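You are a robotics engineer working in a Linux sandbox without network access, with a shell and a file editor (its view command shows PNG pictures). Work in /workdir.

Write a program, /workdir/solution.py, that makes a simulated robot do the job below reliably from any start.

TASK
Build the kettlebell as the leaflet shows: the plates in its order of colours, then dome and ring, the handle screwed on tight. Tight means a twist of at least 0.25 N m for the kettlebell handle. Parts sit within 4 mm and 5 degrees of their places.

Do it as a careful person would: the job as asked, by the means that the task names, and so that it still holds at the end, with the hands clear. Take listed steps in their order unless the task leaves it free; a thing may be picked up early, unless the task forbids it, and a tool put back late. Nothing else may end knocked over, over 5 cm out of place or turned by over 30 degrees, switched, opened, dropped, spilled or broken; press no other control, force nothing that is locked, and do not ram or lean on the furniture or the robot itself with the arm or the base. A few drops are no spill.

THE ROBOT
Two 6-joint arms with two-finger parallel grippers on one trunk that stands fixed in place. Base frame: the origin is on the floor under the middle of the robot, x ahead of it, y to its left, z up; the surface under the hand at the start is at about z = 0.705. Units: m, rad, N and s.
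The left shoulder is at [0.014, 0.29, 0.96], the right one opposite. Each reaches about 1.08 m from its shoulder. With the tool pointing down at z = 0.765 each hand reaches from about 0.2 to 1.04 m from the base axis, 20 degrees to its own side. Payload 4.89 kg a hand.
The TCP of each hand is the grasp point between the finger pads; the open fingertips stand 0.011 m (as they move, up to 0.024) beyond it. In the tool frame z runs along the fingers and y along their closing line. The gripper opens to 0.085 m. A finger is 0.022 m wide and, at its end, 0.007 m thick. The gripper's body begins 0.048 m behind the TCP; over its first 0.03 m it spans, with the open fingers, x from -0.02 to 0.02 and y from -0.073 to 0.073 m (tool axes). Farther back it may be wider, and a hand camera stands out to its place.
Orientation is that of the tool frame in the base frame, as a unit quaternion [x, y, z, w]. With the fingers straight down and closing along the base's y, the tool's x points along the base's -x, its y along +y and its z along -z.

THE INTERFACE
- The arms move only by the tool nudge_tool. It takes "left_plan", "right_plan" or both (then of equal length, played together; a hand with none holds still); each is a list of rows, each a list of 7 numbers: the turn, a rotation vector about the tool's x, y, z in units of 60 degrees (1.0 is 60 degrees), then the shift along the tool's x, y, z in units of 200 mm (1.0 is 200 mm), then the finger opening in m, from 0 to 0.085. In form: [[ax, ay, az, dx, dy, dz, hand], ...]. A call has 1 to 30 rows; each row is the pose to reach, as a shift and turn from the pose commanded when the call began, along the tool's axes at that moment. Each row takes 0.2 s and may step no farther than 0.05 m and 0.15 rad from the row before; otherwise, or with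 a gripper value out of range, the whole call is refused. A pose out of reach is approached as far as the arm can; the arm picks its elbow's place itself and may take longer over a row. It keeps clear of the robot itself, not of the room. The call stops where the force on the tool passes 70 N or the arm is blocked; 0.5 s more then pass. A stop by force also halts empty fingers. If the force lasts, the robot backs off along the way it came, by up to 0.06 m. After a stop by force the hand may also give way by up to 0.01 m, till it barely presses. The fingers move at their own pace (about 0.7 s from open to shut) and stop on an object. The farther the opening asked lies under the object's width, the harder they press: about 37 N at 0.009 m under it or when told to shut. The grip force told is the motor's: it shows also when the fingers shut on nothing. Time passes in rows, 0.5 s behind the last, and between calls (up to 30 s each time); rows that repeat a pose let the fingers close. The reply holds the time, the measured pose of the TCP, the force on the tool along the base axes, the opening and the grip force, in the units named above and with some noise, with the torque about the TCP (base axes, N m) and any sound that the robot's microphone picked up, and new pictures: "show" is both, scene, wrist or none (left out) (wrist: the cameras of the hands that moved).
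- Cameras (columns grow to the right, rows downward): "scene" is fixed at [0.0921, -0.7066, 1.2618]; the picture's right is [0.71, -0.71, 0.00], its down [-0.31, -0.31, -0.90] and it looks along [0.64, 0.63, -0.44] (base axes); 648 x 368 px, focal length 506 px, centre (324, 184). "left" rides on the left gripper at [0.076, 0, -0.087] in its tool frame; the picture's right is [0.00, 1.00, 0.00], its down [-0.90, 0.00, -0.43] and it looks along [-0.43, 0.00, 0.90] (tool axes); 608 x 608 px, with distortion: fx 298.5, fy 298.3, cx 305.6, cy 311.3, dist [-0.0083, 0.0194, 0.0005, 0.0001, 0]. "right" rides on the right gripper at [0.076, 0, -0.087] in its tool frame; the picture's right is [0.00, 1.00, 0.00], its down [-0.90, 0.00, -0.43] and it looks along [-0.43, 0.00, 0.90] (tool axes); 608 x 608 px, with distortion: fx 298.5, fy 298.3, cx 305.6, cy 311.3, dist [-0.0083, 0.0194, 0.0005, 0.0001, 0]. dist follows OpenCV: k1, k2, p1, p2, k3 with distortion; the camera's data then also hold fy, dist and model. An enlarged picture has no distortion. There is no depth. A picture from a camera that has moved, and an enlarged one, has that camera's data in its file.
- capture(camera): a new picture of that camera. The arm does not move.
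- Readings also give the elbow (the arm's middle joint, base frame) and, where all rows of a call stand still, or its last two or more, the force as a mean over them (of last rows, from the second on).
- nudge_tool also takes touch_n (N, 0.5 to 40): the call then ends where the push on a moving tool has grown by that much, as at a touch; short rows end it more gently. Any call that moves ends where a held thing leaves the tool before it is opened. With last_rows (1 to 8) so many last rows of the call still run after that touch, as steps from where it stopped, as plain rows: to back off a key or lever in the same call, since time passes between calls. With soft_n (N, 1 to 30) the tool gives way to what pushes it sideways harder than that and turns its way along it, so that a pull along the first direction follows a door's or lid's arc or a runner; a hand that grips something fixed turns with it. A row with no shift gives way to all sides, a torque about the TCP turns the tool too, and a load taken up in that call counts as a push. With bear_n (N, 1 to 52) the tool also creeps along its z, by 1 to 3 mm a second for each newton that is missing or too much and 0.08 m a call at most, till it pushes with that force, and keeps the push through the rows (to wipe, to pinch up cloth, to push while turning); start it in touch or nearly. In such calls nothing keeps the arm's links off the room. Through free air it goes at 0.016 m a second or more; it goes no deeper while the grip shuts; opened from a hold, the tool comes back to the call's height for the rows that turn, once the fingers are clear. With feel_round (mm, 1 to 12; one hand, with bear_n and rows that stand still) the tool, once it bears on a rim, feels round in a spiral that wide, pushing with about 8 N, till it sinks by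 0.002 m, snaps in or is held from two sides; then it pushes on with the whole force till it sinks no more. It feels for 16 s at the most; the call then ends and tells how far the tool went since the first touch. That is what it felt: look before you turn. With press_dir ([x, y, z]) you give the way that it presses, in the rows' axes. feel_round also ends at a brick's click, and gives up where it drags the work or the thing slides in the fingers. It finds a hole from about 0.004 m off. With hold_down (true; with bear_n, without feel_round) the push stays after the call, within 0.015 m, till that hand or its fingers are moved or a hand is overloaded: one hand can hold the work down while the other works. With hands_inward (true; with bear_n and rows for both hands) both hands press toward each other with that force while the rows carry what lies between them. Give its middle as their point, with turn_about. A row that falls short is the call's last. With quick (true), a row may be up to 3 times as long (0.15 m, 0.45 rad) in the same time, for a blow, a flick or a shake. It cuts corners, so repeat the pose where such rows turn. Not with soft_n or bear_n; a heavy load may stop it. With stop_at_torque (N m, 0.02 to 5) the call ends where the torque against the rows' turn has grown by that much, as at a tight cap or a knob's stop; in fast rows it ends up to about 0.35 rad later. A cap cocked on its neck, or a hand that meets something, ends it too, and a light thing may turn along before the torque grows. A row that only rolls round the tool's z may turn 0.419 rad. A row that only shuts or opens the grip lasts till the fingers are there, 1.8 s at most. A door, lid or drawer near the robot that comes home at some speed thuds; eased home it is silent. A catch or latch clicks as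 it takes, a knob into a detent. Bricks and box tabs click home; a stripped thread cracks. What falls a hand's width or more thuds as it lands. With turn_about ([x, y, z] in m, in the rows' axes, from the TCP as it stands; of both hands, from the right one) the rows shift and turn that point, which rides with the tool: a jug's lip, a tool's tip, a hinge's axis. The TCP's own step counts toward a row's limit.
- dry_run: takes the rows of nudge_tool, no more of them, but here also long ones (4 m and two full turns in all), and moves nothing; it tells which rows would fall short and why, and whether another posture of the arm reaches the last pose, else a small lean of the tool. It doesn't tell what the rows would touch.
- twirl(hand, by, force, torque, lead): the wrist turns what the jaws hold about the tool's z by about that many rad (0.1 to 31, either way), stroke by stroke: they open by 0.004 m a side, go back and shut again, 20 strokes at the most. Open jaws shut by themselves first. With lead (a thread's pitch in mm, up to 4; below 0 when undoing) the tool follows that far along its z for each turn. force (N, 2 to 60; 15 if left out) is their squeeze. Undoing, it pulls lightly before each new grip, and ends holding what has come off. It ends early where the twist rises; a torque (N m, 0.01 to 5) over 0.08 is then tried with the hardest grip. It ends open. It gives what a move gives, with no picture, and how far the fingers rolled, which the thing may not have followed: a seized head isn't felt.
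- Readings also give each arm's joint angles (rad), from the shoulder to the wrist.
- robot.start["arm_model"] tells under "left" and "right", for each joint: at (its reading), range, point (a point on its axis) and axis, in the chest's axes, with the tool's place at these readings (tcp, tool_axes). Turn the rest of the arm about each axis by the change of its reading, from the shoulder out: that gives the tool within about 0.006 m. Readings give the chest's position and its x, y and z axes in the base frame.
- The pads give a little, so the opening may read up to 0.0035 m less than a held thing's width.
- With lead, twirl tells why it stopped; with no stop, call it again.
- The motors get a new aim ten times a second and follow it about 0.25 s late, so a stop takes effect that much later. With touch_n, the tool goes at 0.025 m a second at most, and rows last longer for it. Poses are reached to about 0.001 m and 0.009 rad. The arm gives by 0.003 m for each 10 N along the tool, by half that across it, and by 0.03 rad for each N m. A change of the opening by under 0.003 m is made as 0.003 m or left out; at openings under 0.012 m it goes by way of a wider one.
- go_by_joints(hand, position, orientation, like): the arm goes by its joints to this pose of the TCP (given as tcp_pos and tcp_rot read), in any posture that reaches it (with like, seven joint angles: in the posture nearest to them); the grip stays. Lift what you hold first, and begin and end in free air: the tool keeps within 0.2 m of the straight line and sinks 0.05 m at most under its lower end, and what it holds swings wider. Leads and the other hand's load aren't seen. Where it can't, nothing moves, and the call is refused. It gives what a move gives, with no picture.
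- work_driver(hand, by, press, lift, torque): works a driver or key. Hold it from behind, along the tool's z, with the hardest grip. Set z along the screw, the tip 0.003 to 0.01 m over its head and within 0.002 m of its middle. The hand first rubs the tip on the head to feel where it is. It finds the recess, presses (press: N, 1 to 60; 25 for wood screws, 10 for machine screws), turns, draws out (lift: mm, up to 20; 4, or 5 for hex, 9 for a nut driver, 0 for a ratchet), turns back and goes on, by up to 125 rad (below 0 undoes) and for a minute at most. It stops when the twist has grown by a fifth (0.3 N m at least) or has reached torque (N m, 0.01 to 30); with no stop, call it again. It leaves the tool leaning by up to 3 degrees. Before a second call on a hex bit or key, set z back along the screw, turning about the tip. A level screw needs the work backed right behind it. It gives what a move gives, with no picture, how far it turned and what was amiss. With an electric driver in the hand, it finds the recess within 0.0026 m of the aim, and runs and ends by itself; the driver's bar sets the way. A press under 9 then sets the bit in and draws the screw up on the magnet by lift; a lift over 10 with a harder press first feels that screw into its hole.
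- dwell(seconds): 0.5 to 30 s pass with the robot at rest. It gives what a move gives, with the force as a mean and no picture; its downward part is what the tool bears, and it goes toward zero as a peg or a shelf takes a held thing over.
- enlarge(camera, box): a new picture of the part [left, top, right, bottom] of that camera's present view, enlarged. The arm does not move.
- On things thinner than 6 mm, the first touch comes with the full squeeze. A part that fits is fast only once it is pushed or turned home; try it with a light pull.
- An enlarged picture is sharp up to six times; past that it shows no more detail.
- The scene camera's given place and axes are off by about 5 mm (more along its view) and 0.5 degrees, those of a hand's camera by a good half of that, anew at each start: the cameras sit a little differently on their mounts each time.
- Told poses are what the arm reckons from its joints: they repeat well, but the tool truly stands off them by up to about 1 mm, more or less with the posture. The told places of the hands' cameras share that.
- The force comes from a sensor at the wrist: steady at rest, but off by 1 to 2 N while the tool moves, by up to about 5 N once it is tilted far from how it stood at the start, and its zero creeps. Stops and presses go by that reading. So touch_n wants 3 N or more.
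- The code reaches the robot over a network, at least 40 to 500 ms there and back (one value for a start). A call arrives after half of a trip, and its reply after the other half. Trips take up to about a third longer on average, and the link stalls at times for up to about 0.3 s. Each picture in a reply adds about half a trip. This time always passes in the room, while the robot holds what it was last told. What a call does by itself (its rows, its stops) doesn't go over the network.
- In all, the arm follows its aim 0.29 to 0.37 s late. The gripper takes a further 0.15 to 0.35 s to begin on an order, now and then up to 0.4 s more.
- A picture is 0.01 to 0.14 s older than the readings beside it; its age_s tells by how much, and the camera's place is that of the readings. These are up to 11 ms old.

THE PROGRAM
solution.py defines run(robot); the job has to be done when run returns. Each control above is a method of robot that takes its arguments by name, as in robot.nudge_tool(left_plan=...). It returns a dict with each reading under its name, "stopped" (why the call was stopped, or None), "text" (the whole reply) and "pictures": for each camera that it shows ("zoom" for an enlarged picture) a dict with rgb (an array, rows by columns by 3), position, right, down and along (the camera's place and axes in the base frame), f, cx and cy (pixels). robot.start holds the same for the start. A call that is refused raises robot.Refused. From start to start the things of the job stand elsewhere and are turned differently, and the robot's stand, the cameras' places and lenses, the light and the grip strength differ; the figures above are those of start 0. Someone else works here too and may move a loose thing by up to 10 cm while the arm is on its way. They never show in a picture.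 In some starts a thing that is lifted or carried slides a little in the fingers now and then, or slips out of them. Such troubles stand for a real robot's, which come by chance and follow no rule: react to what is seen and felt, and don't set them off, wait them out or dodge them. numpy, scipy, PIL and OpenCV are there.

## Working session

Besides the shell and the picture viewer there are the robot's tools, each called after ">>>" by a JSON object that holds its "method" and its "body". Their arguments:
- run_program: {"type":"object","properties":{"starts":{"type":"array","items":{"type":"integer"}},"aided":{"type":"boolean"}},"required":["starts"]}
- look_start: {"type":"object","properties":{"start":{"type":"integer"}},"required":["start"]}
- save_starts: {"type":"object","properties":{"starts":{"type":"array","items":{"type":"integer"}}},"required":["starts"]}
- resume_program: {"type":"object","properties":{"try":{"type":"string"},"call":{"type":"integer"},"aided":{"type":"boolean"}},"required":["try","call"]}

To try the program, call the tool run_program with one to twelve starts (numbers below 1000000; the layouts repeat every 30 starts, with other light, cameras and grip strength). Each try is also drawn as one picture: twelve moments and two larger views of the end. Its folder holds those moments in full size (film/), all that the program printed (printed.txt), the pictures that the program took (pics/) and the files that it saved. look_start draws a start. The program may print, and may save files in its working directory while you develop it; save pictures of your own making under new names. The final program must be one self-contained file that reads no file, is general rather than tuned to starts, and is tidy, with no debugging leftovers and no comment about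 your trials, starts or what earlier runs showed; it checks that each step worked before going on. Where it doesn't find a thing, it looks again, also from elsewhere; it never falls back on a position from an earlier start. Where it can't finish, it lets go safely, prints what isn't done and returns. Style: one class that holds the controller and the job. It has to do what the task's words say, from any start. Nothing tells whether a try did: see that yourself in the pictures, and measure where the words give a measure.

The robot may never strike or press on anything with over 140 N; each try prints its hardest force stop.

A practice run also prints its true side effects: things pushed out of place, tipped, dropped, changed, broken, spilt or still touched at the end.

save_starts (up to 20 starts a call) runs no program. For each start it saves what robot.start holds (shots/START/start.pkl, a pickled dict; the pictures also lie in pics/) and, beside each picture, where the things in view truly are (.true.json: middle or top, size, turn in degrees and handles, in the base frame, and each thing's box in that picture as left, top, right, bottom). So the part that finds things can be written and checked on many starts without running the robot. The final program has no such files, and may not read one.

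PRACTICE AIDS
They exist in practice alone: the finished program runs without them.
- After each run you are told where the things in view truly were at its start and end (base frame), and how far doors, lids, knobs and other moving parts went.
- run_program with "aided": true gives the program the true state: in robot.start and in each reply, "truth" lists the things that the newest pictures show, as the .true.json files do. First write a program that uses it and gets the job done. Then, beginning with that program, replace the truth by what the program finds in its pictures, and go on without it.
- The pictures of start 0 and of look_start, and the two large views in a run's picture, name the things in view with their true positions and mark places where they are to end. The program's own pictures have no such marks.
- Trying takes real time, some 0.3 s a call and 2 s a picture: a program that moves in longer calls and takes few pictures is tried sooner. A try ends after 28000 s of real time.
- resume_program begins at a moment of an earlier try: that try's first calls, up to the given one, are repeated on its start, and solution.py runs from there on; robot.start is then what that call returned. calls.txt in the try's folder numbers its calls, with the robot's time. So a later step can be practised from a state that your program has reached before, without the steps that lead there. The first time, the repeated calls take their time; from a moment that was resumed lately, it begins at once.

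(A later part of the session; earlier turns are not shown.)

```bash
        """Searches the table for the foot, or for what lies uppermost on it, and gives that thing's place."""
        shape, z = self.top
        for x, y in ((0.58, 0.1), (0.52, 0.0), (0.62, 0.2)):
            place = self.spot(self.survey(hand, x, y if hand == 'left' else -y), shape, np.array([0.75, 0.05, z]))
            if place is not None:
                self.rod = at(place, 0)
                return place
        raise RuntimeError('the foot was not found')

    def top_seen(self, view, reach=0.008):
        """The place of the stack's top near where it is expected, and how well its outline shows."""
        shape, z = self.top
        place, quality, _ = fit([(view, shape)], standing(z), self.rod[:2], [0.01] * 2, reach, 0.003)
        return at(place, 0), quality

    def tip_seen(self, view):
        """The place of the rod's tip near where it is expected, or None."""
        start = search(view, TIP, at(self.rod, TABLE), (0.004, 0.004), band=0.0008)[0][1]
        place, quality, _ = fit([(view, TIP)], standing(TABLE), start[:2], [0.002] * 2, 0.0012, 0.0008)
        return at(place, 0) if quality > 0.3 else None

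    def over_rod(self, yaw=np.pi / 2, off=0.17, z=1.13):
        return self.aimed('left', at(self.rod, z), self.rod, -heading(yaw), off)

    def beside_rod(self):
        return self.aimed('right', at(self.rod, 1.08) - 0.26 * heading(0.2), at(self.rod, 0.95), UP)

    def view_rod(self, hand, z, radius):
        """A close view of the rod at that height: from above with the left hand, from the side with the right."""
        pose = self.over_rod() if hand == 'left' else self.beside_rod()
        if np.linalg.norm(self.pose(hand)[0] - pose[0]) > 0.003:
            self.travel(hand, pose, 0.96)
        return self.look(hand, at(self.rod, z), radius)

    def watch_rod(self, hand='left'):
        """Measures where the rod stands, also if it has been moved."""
        for _ in range(4):
            view = self.view_rod(hand, self.top[1], 0.085)
            place, quality = self.top_seen(view)
            if quality < 0.4:
                self.find_stack(hand)
            elif apart(place, self.rod) > (0.003 if hand == 'left' else 0.005):
                self.rod = place
            else:
                tip = self.tip_seen(view) if hand == 'left' else None
                if tip is not None and apart(tip, place) < 0.002:
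                    self.rod = tip
                return
        raise RuntimeError('the rod could not be made out')

    def plates_seen(self, view):
        """The plates on edge that the view seems to show, without second sightings of the same."""
        turns, hits, plates = [on_edge(a) for a in np.radians(np.arange(-40, 41, 10))], [], []
        for colour, shape in PLATES.items():
            z, tried = TRAY + RADII[colour], []
            for score, place, R in search(view, shape, np.array([0.75, -0.25, z]), (0.25, 0.3), turns):
                if score > 0.4 and all(apart(place, other) > 0.05 for other in tried):
                    tried.append(place)
                    found, quality, _ = fit([(view, shape)], lambda x: (on_edge(x[2]), at(x, z)),
                                            [*place[:2], np.arctan2(-R[0, 2], R[1, 2])], [0.01, 0.01, 0.1],
                                            0.006, 0.002)
                    if quality > 0.25:
                        hits.append(Record(colour=colour, centre=at(found, z), yaw=found[2], merit=score + quality))
        for hit in sorted(hits, key=lambda p: -p.merit):
            if not any(all(offset(p, hit.centre) < [0.11, 0.022]) for p in plates):
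                plates.append(hit)
        return plates

    def survey_rack(self, x=0.58, y=-0.27):
        """Lists the plates that stand on edge: the best row of them, set in line, and clear ones outside it."""
        seen = self.plates_seen(self.survey('right', x, y))
        rows = [[p for p in seen if all(offset(first, p.centre) < [0.03, 0.26]) and abs(p.yaw - first.yaw) < 0.15]
                for first in seen]
        row = max(rows, key=lambda plates: sum(p.merit for p in plates), default=[])
        self.rack = [p for p in seen if p.merit > 1.4 or any(p is member for member in row)]
        if row:
            yaw = np.median([p.yaw for p in row])
            line = np.median([p.centre @ heading(yaw) for p in row])
            for plate in row:
                plate.yaw, plate.centre = yaw, plate.centre + heading(yaw) * (line - plate.centre @ heading(yaw))

    def survey_parts(self, wanted=None):
        """Finds the dome, the ring and the handle, as far as they are not yet on the rod."""
        for x, y in ((0.58, 0.3), (0.66, 0.2), (0.54, 0.42), (0.56, 0.05)):
            view = self.survey('left', x, y)
            for name in self.places:
                self.places[name] = self.spot(view, PARTS[name].shape, np.array([0.75, y, TRAY]), shun=self.rod)
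            if wanted is None or self.places[wanted] is not None:
                return
        raise RuntimeError(f'the {wanted} was not found')

    # ------------------------------------------------------------ getting ready

    def turn_right_hand_forward(self):
        """Puts the right arm into the posture in which its fingers point ahead."""
        self.travel('right', (np.array([0.48, -0.40, 1.08]), downward(0)), 1.0)
        self.state.update(self.robot.go_by_joints(
            hand='right', position=[0.55, -0.3, 1.0], like=[0, 0, 0, 2.0, 0.4, -1.57, 0],
            orientation=Rotation.from_matrix(forward(0, 0)).as_quat().tolist()))
        check(self.pose('right')[1][0, 2] > 0.95, 'the right hand does not point ahead')

    def read_leaflet(self):
        """Reads the plates' colours from the part shown in the corner of each of the steps 2 to 8."""
        turns = [propped(a) for a in np.radians(np.arange(-35, 36, 5))]
        for y in (0.3, 0.12, 0.45):
            self.travel('left', self.aimed('left', np.array([0.62, y, 1.2]), [1.05, y, 0.85], -UP), 1.0)
            view = self.look('left')
            _, place, R = search(view, LEAFLET, np.array([1.0, y, TABLE]), (0.25, 0.5), turns, band=0.01)[0]
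            x, quality, _ = fit([(view, LEAFLET)], lambda p: (propped(*p[3:]), p[:3]),
                                [*place, np.arctan2(-R[0, 1], R[1, 1]), 0.52], [0.02] * 3 + [0.1] * 2, 0.02, 0.004)
            R = propped(*x[3:])
            view = self.look('left', x[:3] + R[:, 2] * SHEET[1] / 2, 0.25)

            def patch(across, down, half):
                a, b = np.meshgrid(np.linspace(-half, half, 25), np.linspace(-half, half, 25))
                points = np.stack([0 * a, (0.5 - across) * SHEET[0] + a, (1 - down) * SHEET[1] + b], -1)
                uv = project(view, points @ R.T + x[:3])
                return np.nan_to_num([sample(view['rgb'][..., c].astype(float), uv).ravel() for c in range(3)])

            paper = np.median(patch(0.5, 0.5, 0.13), axis=1, keepdims=True) + 1
            order = [colour_of(patch(0.188 + 0.191 * (k % 5), 0.133 + 0.287 * (k // 5), 0.01) / paper, RADII)
                     for k in range(1, 8)]
            if quality > 0.4 and all(order):
                self.order = order
                print('The leaflet shows:', ', '.join(order))
                return
        raise RuntimeError('the leaflet could not be read')

    def crowding(self, spot, margin):
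        """By how much a foot at that spot would be out of a hand's reach or too near other things."""
        lacks = [apart(spot, LEFT_BASE) - LEFT_REACH + margin / 2, RIGHT_NEAREST + 0.11 + margin - spot[0]]
        for plate in self.rack:
            lacks += [0.128 + margin - offset(plate, spot)[1], plate.centre[0] - 0.15 + margin - spot[0]]
        lacks += [(0.16 if name == 'handle' else 0.12) + margin - apart(spot, x)
                  for name, x in self.places.items() if x is not None]
        return max(lacks + [0])

    def make_room(self):
        """Shifts the foot by its rod, by as little as will do, if the hands could not work round it."""
        if self.crowding(self.rod, 0) == 0:
            return
        steps = np.arange(-0.2, 0.2, 0.004)
        goal = min((self.rod + [x, y, 0] for x in steps for y in steps),
                   key=lambda spot: 10 * self.crowding(spot, 0.024) + apart(spot, self.rod))
        R, z = forward(0), np.clip(self.height + 0.025, 0.79, 0.893)
        self.opening['right'] = 0.04
        self.travel('right', (at(self.rod, 0.93) - 0.17 * heading(0), R), 0.95)
        place, quality = self.top_seen(self.look('right'), 0.015)
        if quality < 0.3:
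            self.find_stack('right')
            raise RuntimeError('the foot is not where it was seen')
        grip, goal = at((place + self.rod) / 2, z), at(goal, z)
        self.ease('right', (grip - 0.09 * R[:, 2], R), (grip, R), touch=6)
        self.grasp('right', ROD_WIDTH, 'rod')
        self.go('right', (grip + 0.008 * UP, R), (goal + 0.008 * UP, R), (goal, R), step=0.005)
        check(self.holds('right', ROD_WIDTH), 'the rod slipped out')
        self.rod = at(goal, 0)
        self.set_fingers('right', 0.04)
        self.ease('right', (goal - 0.06 * heading(0), R))
        self.go('right', (goal - 0.13 * heading(0), R), (at(goal, 0.95) - 0.15 * heading(0), R))

    def calibrate(self, hand, sights, free):
        """Fits the camera's mount, and the foot's place within free, to outlines of the foot and the rod's tip."""
        found = []
        for view, shape in sights:
            start = search(view, shape, at(self.rod, TABLE), (0.012, 0.012), band=0.001)[0][1]
            _, quality, (edge,) = fit([(view, shape)], lambda x: (LEVEL, x), start, [0.005] * 3,
                                      0.004 if shape is FOOT else 0.0012, 0.0008)
            found += [edge] if quality > 0.25 else []
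        self.confirm(len(found) >= 0.75 * len(sights), FOOT, self.rod, 'foot')

        def errors(x):
            return [misfit(f, LEVEL, at(x[6:], TABLE), mounted(f['view'], x[:6])) for f in found]

        guess, spread = np.append(np.zeros(6), self.rod[:2]), np.array([0.003] * 3 + [0.005] * 3 + [free] * 2)
        x = guess
        for tolerance in (0.003, 0.0005):
            x = least_squares(lambda y: np.append(0.2 * softened(found, np.concatenate(errors(y)) / tolerance),
                                                  (y - guess) / spread), x, x_scale=spread).x
        check(max(np.median(abs(e)) for e in errors(x)) < 0.002, 'the views of the foot do not agree')
        self.mount[hand], self.rod = x[:6], at(x[6:], 0)

    def set_up(self):
        """Finds the foot and learns from it how both hand cameras really sit."""
        self.survey_rack()
        self.find_stack()
        self.survey_parts()
        self.make_room()
        self.park_right()
        sights = []
        for yaw, off, z in ((-1.9, 0, 1.04), (1.2, 0, 1.04), (2.1, 0.55, 1.06), (np.pi / 2, 0.17, 1.13)):
            self.travel('left', self.over_rod(yaw, off, z), 0.95)
            view = self.look('left', at(self.rod, FOOT_TOP), 0.075)
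            self.confirm(search(view, FOOT, at(self.rod, TABLE), (0.016, 0.016))[0][0] > 0.6, FOOT, self.rod, 'foot')
            sights += [(view, FOOT), (view, TIP)]
        self.calibrate('left', sights, 0.02)
        sights = []
        for eye, side, off in (([-0.28, -0.05, 1.04], UP, 0.1), ([-0.19, 0.05, 0.93], [0, 1, 0], 0.3),
                               ([-0.18, 0.0, 0.92], UP, 0.45)):
            self.travel('right', self.aimed('right', self.rod + eye, at(self.rod, FOOT_TOP), side, off), 0.8)
            sights.append((self.look('right', at(self.rod, FOOT_TOP), 0.085), FOOT))
        self.calibrate('right', sights, 0.0002)
        self.survey_rack()

    # ------------------------------------------------------------ plates

    def choose_plate(self, colour):
        """A plate of that colour, by choice one without bigger neighbours, and how near its middle the TCP may go."""
        for x, y in ((0.58, -0.27), (0.55, -0.15), (0.55, -0.38)):
            if not any(p.colour == colour for p in self.rack):
                self.survey_rack(x, y)

        def depth(plate):
            return max([RADII[p.colour] - 0.014 for p in self.rack if apart(p.centre, plate.centre) < 0.06] + [0.05])

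        plates = [p for p in self.rack if p.colour == colour]
        check(plates, f'no {colour} plate was found')
        plate = min(plates, key=lambda p: (depth(p), p.centre[1]))
        return plate, depth(plate)

    def take_plate(self, colour):
        """Pinches a plate from the front and lifts it out of the rack; after a fault the rack is surveyed anew."""
        plate, self.depth = self.choose_plate(colour)
        others, self.rack = [p for p in self.rack if p is not plate], []
        R = forward(plate.yaw)
        self.opening['right'] = 0.025
        self.travel('right', (at(plate.centre - 0.15 * R[:, 2], 0.9), R), 0.94)
        self.ease('right', (plate.centre - 0.125 * R[:, 2], R))

        def place(x):
            return on_edge(plate.yaw), plate.centre + x[0] * heading(plate.yaw) + x[1] * R[:, 1]

        x, quality, _ = fit([(self.look('right', plate.centre, 0.1), PLATES[colour])], place, [0, 0], [0.003, 0.02],
                            0.016, 0.002)
        check(quality > 0.5, f'the {colour} plate is not where it was seen')
        grip = place(x)[1] - self.depth * R[:, 2]
        if self.move('right', (grip - 0.05 * R[:, 2], R), (grip, R), step=0.02, touch_n=7):
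            check(apart(self.pose('right')[0], grip) < 0.006, 'something is in the way of the fingers')
            grip = self.pose('right')[0] - 0.0015 * R[:, 2]
            self.go('right', (grip, R))
        self.grasp('right', THICK, 'plate')
        self.taken_at['right'] = grip, R
        self.go('right', (grip + 0.05 * UP, R), step=0.015)
        self.go('right', (at(grip, 0.96), R))
        check(self.holds('right', THICK), 'the plate slipped out')
        self.rack = others

    def centre_plate(self, colour):
        """Steers the held plate's middle over the rod, as the left camera sees it; gives the TCP's place for that."""
        self.go('right', *[(at(self.rod, z) - self.depth * heading(0), FLAT) for z in (0.935, 0.922)])
        for _ in range(6):
            p = self.pose('right')[0]
            view = self.look('left', at(self.rod, p[2]), 0.11)
            start = search(view, PLATES[colour], at(self.rod, p[2]), (0.06, 0.06), band=0.003)[0][1]
            found, quality, _ = fit([(view, PLATES[colour])], lambda x: (LEVEL, x), start, [0.005] * 3, 0.005, 0.001)
            check(quality > 0.35 and self.holds('right', THICK), 'the held plate is not seen over the rod')
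            error = at(self.rod - found, 0)
            if np.linalg.norm(error) < 0.0008:
                return p + error
            self.go('right', (p + error, FLAT))
        return self.pose('right')[0]

    def lower_on_rod(self, hand, pose, entry, touch):
        """Lowers the held part to the pose, giving way sideways; feels for the hole if it lands above entry."""
        goal, R = pose
        for _ in range(4):
            before = np.array(self.state[hand + '_force'])
            if not self.move(hand, (goal, R), step=0.02, touch_n=touch):
                return
            p = self.pose(hand)[0]
            if p[2] > entry:
                self.play(hand, [STILL] * 2, bear_n=8, feel_round=6, press_dir=(-UP @ R).tolist())
                p = self.pose(hand)[0]
                check(p[2] < entry, 'the hole did not meet the rod')
            elif p[2] < goal[2] + 0.006:
                return
            goal = at(p + 0.00015 * (self.state[hand + '_force'] - before), goal[2])
        raise RuntimeError('the part jams on the rod')

    def add_plate(self, colour):
        """Threads a plate on the rod and lets it go as low as the lower finger allows."""
        if not self.holds('right', THICK):
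            self.make_room()
            self.take_plate(colour)
        y = min(self.pose('right')[0][1], self.rod[1] - 0.15)
        self.go('right', (np.array([self.rod[0] - self.depth, y, 0.95]), FLAT))
        self.watch_rod()
        p = self.centre_plate(colour)
        self.go('right', (at(p, 0.916), FLAT))
        z = max(0.772, self.height + 0.031)
        self.lower_on_rod('right', (at(p, z), FLAT), ROD_TOP + 0.004, 10)
        check(self.tip_seen(self.view_rod('left', z, 0.085)) is not None, 'the rod is not through the plate')
        self.set_fingers('right', 0.024)
        self.go('right', self.shifted('right', -0.07 * heading(0)), step=0.01)
        self.go('right', self.lifted('right', 0.94))

    # ------------------------------------------------------------ dome, ring and handle

    def grip_yaw(self, name):
        """The left hand's yaw for that part: across the handle's bar, or else farthest from the other things."""
        place, part = self.places[name], PARTS[name]
        if part.shape is HANDLE:
            return place[2] % np.pi - np.pi
        things = [lathe('', *[(0.075, z) for z in np.arange(TABLE, self.height, 0.02)])['cloud'] + self.rod]
        for other, x in self.places.items():
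            if other != name and x is not None:
                R, t = standing(TRAY)(x)
                things.append(PARTS[other].shape.get('cloud', HANDLE['spine']) @ R.T + t)
        fingers = [(0, side * (part.opening / 2 + 0.008), z) for side in (-1, 1) for z in (0.015, -0.01)]
        body = [(x, y, z) for x in (-0.02, 0.02) for y in np.linspace(-0.07, 0.07, 7) for z in (-0.035, -0.07)]
        hand, things = np.array(fingers + body + [(0.076, 0, -0.07), (-0.06, 0, -0.1)]), np.vstack(things)

        def merit(yaw):
            points = hand @ downward(yaw).T + at(place, TRAY + part.rise)
            return min(np.linalg.norm(points[:, None] - things, axis=2).min(), 0.05) - 0.004 * abs(yaw)

        return max(np.radians(np.arange(-120, 121, 10)), key=merit)

    def grip_part(self, name, z):
        """Takes a closer look at the part, which stands at that height, and grips it from above."""
        place, part, R = self.places[name], PARTS[name], downward(self.grip_yaw(name))
        over = z + part.rise + 0.05
        self.opening['left'] = part.opening
        self.travel('left', (within_reach(place, max(over, 0.96)), R), 0.96)
        self.go('left', (at(place, max(over, 0.88)), R))
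        if part.shape is not HANDLE:
            self.ease('left', (at(place, z + 0.1), R))
        found, quality, _ = fit([(self.look('left'), part.shape)], standing(z), place, [0.01, 0.01, 0.1], 0.008, 0.002)
        self.confirm(quality > 0.52, part.shape, place, name)
        if part.shape is HANDLE:
            R = turn(UP * (found[2] - place[2])) @ R
        grip = at(found, z + part.rise)
        self.ease('left', (grip + 0.045 * UP, R), (grip, R), touch=8)
        self.grasp('left', part.width, name)

    def take_part(self, name):
        """Finds the dome, the ring or the handle and lifts it."""
        self.make_room()
        self.park_right()
        self.survey_parts(name)
        self.grip_part(name, TRAY)
        grip, R = self.taken_at['left'] = self.pose('left')
        self.go('left', (grip + 0.04 * UP, R), step=0.015)
        self.go('left', (within_reach(grip, 0.84 + PARTS[name].rise), R))
        check(self.holds('left', PARTS[name].width), f'the {name} slipped out')

    def held_place(self, name, view):
        """The middle of the held part's underside, and the part's lean about the fingers' closing line."""
        part, (p, R) = PARTS[name], self.pose('left')
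        upright = frame(UP, np.cross(UP, R[:, 1]))

        def place(x):
            Q = upright @ turn([0, x[3], 0])
            return Q, p + upright @ x[:3] - part.rise * Q[:, 2]

        across, fine = (0.0001, 0.003) if part.shape is HANDLE else (0.001, 0.0015)
        x, quality, _ = fit([(view, shape) for shape in part.held], place, np.zeros(4), [0.005, across, 0.005, 0.05],
                            0.012, fine)
        check(quality > 0.3 and self.holds('left', part.width), f'the {name} is not seen in the hand')
        return place(x)[1], upright[:, 1] * x[3]

    def set_on_rod(self, name, look, rest):
        """Brings the held part upright over the rod, as look() shows it, and lowers its underside to rest."""
        for _ in range(3):
            view = look()
            place, quality = self.top_seen(view)
            check(quality > 0.25 and apart(place, self.rod) < 0.005, 'the stack is not where it was seen')
            under, lean = self.held_place(name, view)
            upright = np.linalg.norm(lean) < PARTS[name].play
            righting, (p, R) = LEVEL if upright else turn(-lean), self.pose('left')
            arm, R = righting @ (p - under), righting @ R
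            self.go('left', (at(self.rod, ROD_TOP + 0.008) + arm, R))
            if upright:
                break
        self.lower_on_rod('left', (at(self.rod, rest) + arm, R), ROD_TOP - 0.004 + arm[2], 6)

    def add_cap(self, name):
        """Puts the dome or the ring on the rod."""
        part = PARTS[name]
        if not self.holds('left', part.width):
            self.take_part(name)
        self.watch_rod()
        self.go('left', (at(self.rod, ROD_TOP + 0.018 + part.rise), downward(np.pi / 2)))
        self.set_on_rod(name, lambda: self.look('left'), self.height - 0.003)
        self.set_fingers('left', part.opening)

    def add_handle(self):
        """Sets the handle on the rod's thread, as the right camera sees it from the side."""
        part, R = PARTS['handle'], downward(np.pi / 2 + 0.2)
        if not self.holds('left', part.width):
            self.watch_rod()
            self.take_part('handle')
        z = ROD_TOP + 0.024 + part.rise
        self.travel('left', (at(self.rod, z), R), z)
        self.watch_rod('right')
        self.go('left', (at(self.rod, z), R))
        self.set_on_rod('handle', lambda: self.view_rod('right', 0.95, 0.13), self.height + 0.002)
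        self.top = (HANDLE, self.height + 0.003)

    def twist(self, angle, step, **options):
        """Turns the left hand clockwise about the rod."""
        p, R = self.pose('left')
        n = int(angle / step) + 1
        rows = [(-UP @ R * angle * k / n, np.zeros(3)) for k in range(1, n + 1)]
        return self.play('left', rows, turn_about=((at(self.rod, p[2]) - p) @ R).tolist(), **options)

    def run_down(self):
        """Turns the handle by half turns till it resists."""
        part = PARTS['handle']
        for _ in range(14):
            angle = np.clip(self.state['left_joint angles'][-1] + 2.55, 0.2, 4.1)
            stopped = self.twist(angle, 0.14, bear_n=6, stop_at_torque=0.2)
            check(self.holds('left', part.width), 'the handle left the fingers')
            if stopped:
                return
            self.set_fingers('left', part.opening)
            yaw, grip = yaw_of(self.pose('left')[1]), at(self.rod, self.top[1] + part.rise)
            self.go('left', *[(grip + 0.046 * UP, downward(yaw + a)) for a in (0, np.pi / 2, np.pi)])
            self.ease('left', (grip, downward(yaw + np.pi)))
            self.grasp('left', part.width, 'handle')
        raise RuntimeError('the handle turns without end')

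    def tighten(self):
        """Turns on in small steps till the wrist feels the twist hold at rest."""
        for _ in range(20):
            self.twist(0.03, 0.02)
            self.state.update(self.robot.dwell(seconds=0.6))
            self.torque = self.state['left_moment'][2]
            if self.torque > TIGHT:
                return

    def screw_handle(self):
        part = PARTS['handle']
        if not self.holds('left', part.width):
            self.places['handle'] = self.find_stack()
            self.grip_part('handle', self.top[1])
            self.rod = at(self.pose('left')[0], 0)
        try:
            self.run_down()
            self.tighten()
        finally:
            self.set_fingers('left', part.opening)
            self.places['handle'] = np.append(self.rod[:2], yaw_of(self.pose('left')[1]))
        self.go('left', self.shifted('left', 0.046 * UP))

    # ------------------------------------------------------------ the job

    def seated(self, hand, shape, z, height):
        """Checks from above that the part lies on the stack, and then counts it in."""
        if self.carries(hand):
            return False
        found, quality, _ = fit([(self.view_rod('left', z, 0.085), shape)], lambda x: (LEVEL, x), at(self.rod, z),
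                                [0.005, 0.005, 0.02], 0.005, 0.002)
        if quality < 0.4 or apart(found, self.rod) > 0.004 or abs(found[2] - z) > 0.012:
            return False
        self.top, self.height = (shape, z), self.height + height
        return True

    def screwed_home(self):
        """Checks that the handle took the twist and, from the side, that it sits on the ring."""
        if self.torque < 0.8 * TIGHT:
            return False
        view = self.view_rod('right', 0.93, 0.11)
        (z, _), quality, _ = fit([(view, HANDLE), (view, NECK)], lambda x: (turn(UP * x[1]), at(self.rod, x[0])),
                                 [self.height, self.places['handle'][2]], [0.005, 0.1], 0.008, 0.003)
        return quality > 0.3 and z < self.height + 0.003

    def attempt(self, what, step, *args, done=None):
        """Runs a step till it has worked; done, if given, checks that from the outside."""
        for again in range(6):
            try:
                if again:
                    self.back_off()
                    if done and done():
                        return
                step(*args)
                check(done is None or done(), 'it does not sit in its place')
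                return
            except self.faults as fault:
                print(f'Trouble with {what}: {fault}.')
        raise RuntimeError(what)

    def build(self):
        self.attempt('turning the right hand', self.turn_right_hand_forward)
        self.attempt('reading the leaflet', self.read_leaflet)
        self.attempt('finding the foot', self.set_up)
        for number, colour in enumerate(self.order, 1):
            self.attempt(f'plate {number} ({colour})', self.add_plate, colour,
                         done=lambda: self.seated('right', PLATES[colour], self.height + THICK / 2, THICK))
        for name in ('dome', 'ring'):
            self.attempt(f'the {name}', self.add_cap, name,
                         done=lambda: self.seated('left', PARTS[name].shape, self.height, PARTS[name].height))
            del self.places[name]
        self.attempt('setting on the handle', self.add_handle)
        self.attempt('screwing the handle tight', self.screw_handle, done=self.screwed_home)

    def clear_hands(self):
        """Sets anything still carried down where it was taken from, and draws both hands back."""
        self.back_off()
        for hand, (p, R) in self.taken_at.items():
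            if self.carries(hand):
                self.travel(hand, (p + 0.06 * UP, R), max(p[2] + 0.15, 0.96))
                self.move(hand, (p - 0.004 * UP, R), step=0.02, touch_n=6)
                self.set_fingers(hand, self.state[hand + '_opening'] + 0.009)
                self.back_off()
        self.park_right()
        self.travel('left', (np.array([0.52, 0.35, 1.08]), downward(0)), 1.03)

    def run(self):
        try:
            self.build()
            print(f'The kettlebell is built; its handle took a twist of {self.torque:.2f} N m.')
        except RuntimeError as step:
            print(f'Not done: {step} and all the steps after it.')
        try:
            self.clear_hands()
        except self.faults as fault:
            print(f'The hands could not be drawn back fully: {fault}.')


def run(robot):
    KettlebellBuilder(robot).run()
EOF
python3 - <<'EOF'
c=open('core.py').read()
c=c.replace('''def sample(image, uv):''','''def colour_of(rgb, names):
    """Which of the named hues the most vivid of these white-balanced pixels have; None if they are grey."""
    r, g, b = rgb
    chroma = (r - (g + b) / 2 + 0.866j * (g - b)) / (rgb.max(0) + 0.1)
    vivid = chroma[np.argsort(-abs(chroma))[:40]].mean()
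    name = min(names, key=lambda n: abs(np.angle(vivid * np.exp(-1j * np.radians(HUES[n][0])))))
    return name if abs(vivid) > 0.17 else None


def sample(image, uv):''')
open('core.py','w').write(c)
d=open('dev.py').read()
d=d.replace("if k not in ('robot', 'state', 'rig')","if k not in ('robot', 'state', 'rig', 'faults')")
open('dev.py','w').write(d)
EOF
./mk.sh; awk 'length>120{print FILENAME": "FNR}' final.py; python3 t10.py; cat > lint.py <<'EOF'
import ast,builtins,sys
src=open('final.py').read(); t=ast.parse(src)
cls=[n for n in t.body if isinstance(n,ast.ClassDef)][0]
defs={n.name for n in cls.body if isinstance(n,ast.FunctionDef)}
attrs={n.attr for n in ast.walk(cls) if isinstance(n,ast.Attribute) and isinstance(n.value,ast.Name) and n.value.id=='self' and isinstance(n.ctx,ast.Store)}
used={n.attr for n in ast.walk(cls) if isinstance(n,ast.Attribute) and isinstance(n.value,ast.Name) and n.value.id=='self' and isinstance(n.ctx,ast.Load)}
print('undefined attrs',used-defs-attrs,'unused',(defs|attrs)-used)
stored={n.id for n in ast.walk(t) if isinstance(n,ast.Name) and isinstance(n.ctx,ast.Store)}|{n.name for n in ast.walk(t) if isinstance(n,(ast.FunctionDef,ast.ClassDef))}|{n.arg for n in ast.walk(t) if isinstance(n,ast.arg)}|{(a.asname or a.name) for n in ast.walk(t) if isinstance(n,(ast.Import,ast.ImportFrom)) for a in n.names}|{n.name for n in ast.walk(t) if isinstance(n,ast.ExceptHandler)}
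loaded={n.id for n in ast.walk(t) if isinstance(n,ast.Name) and isinstance(n.ctx,ast.Load)}
print('undefined',loaded-stored-set(dir(builtins)),'unused',stored-loaded-defs)
EOF
python3 lint.py; wc -l final.py
```

```text
The leaflet shows: yellow, green, blue, red, blue, green, yellow
The leaflet shows: yellow, green, blue, red, blue, green, yellow
The leaflet shows: yellow, green, blue, red, blue, green, yellow
[('b', [0.655, -0.304], -0.02), ('g', [0.654, -0.341], -0.02), ('g', [0.656, -0.223], -0.02), ('y', [0.655, -0.261], -0.02), ('b', [0.658, -0.109], -0.02), ('y', [0.658, -0.145], -0.02), ('r', [0.657, -0.176], -0.02)]
[('y', [0.851, -0.316], -0.0), ('r', [0.851, -0.235], -0.0), ('b', [0.851, -0.355], -0.0), ('g', [0.851, -0.275], -0.0), ('g', [0.851, -0.392], -0.0), ('b', [0.852, -0.161], -0.0), ('y', [0.851, -0.19], -0.0)]
[('b', [0.758, -0.304], -0.02), ('g', [0.757, -0.341], -0.02), ('g', [0.76, -0.222], -0.02), ('y', [0.759, -0.261], -0.02), ('b', [0.762, -0.109], -0.02), ('r', [0.76, -0.183], -0.02), ('y', [0.761, -0.143], -0.02)]
undefined attrs set() unused {'run', '__init__'}
undefined set() unused {'_'}
984 final.py
```

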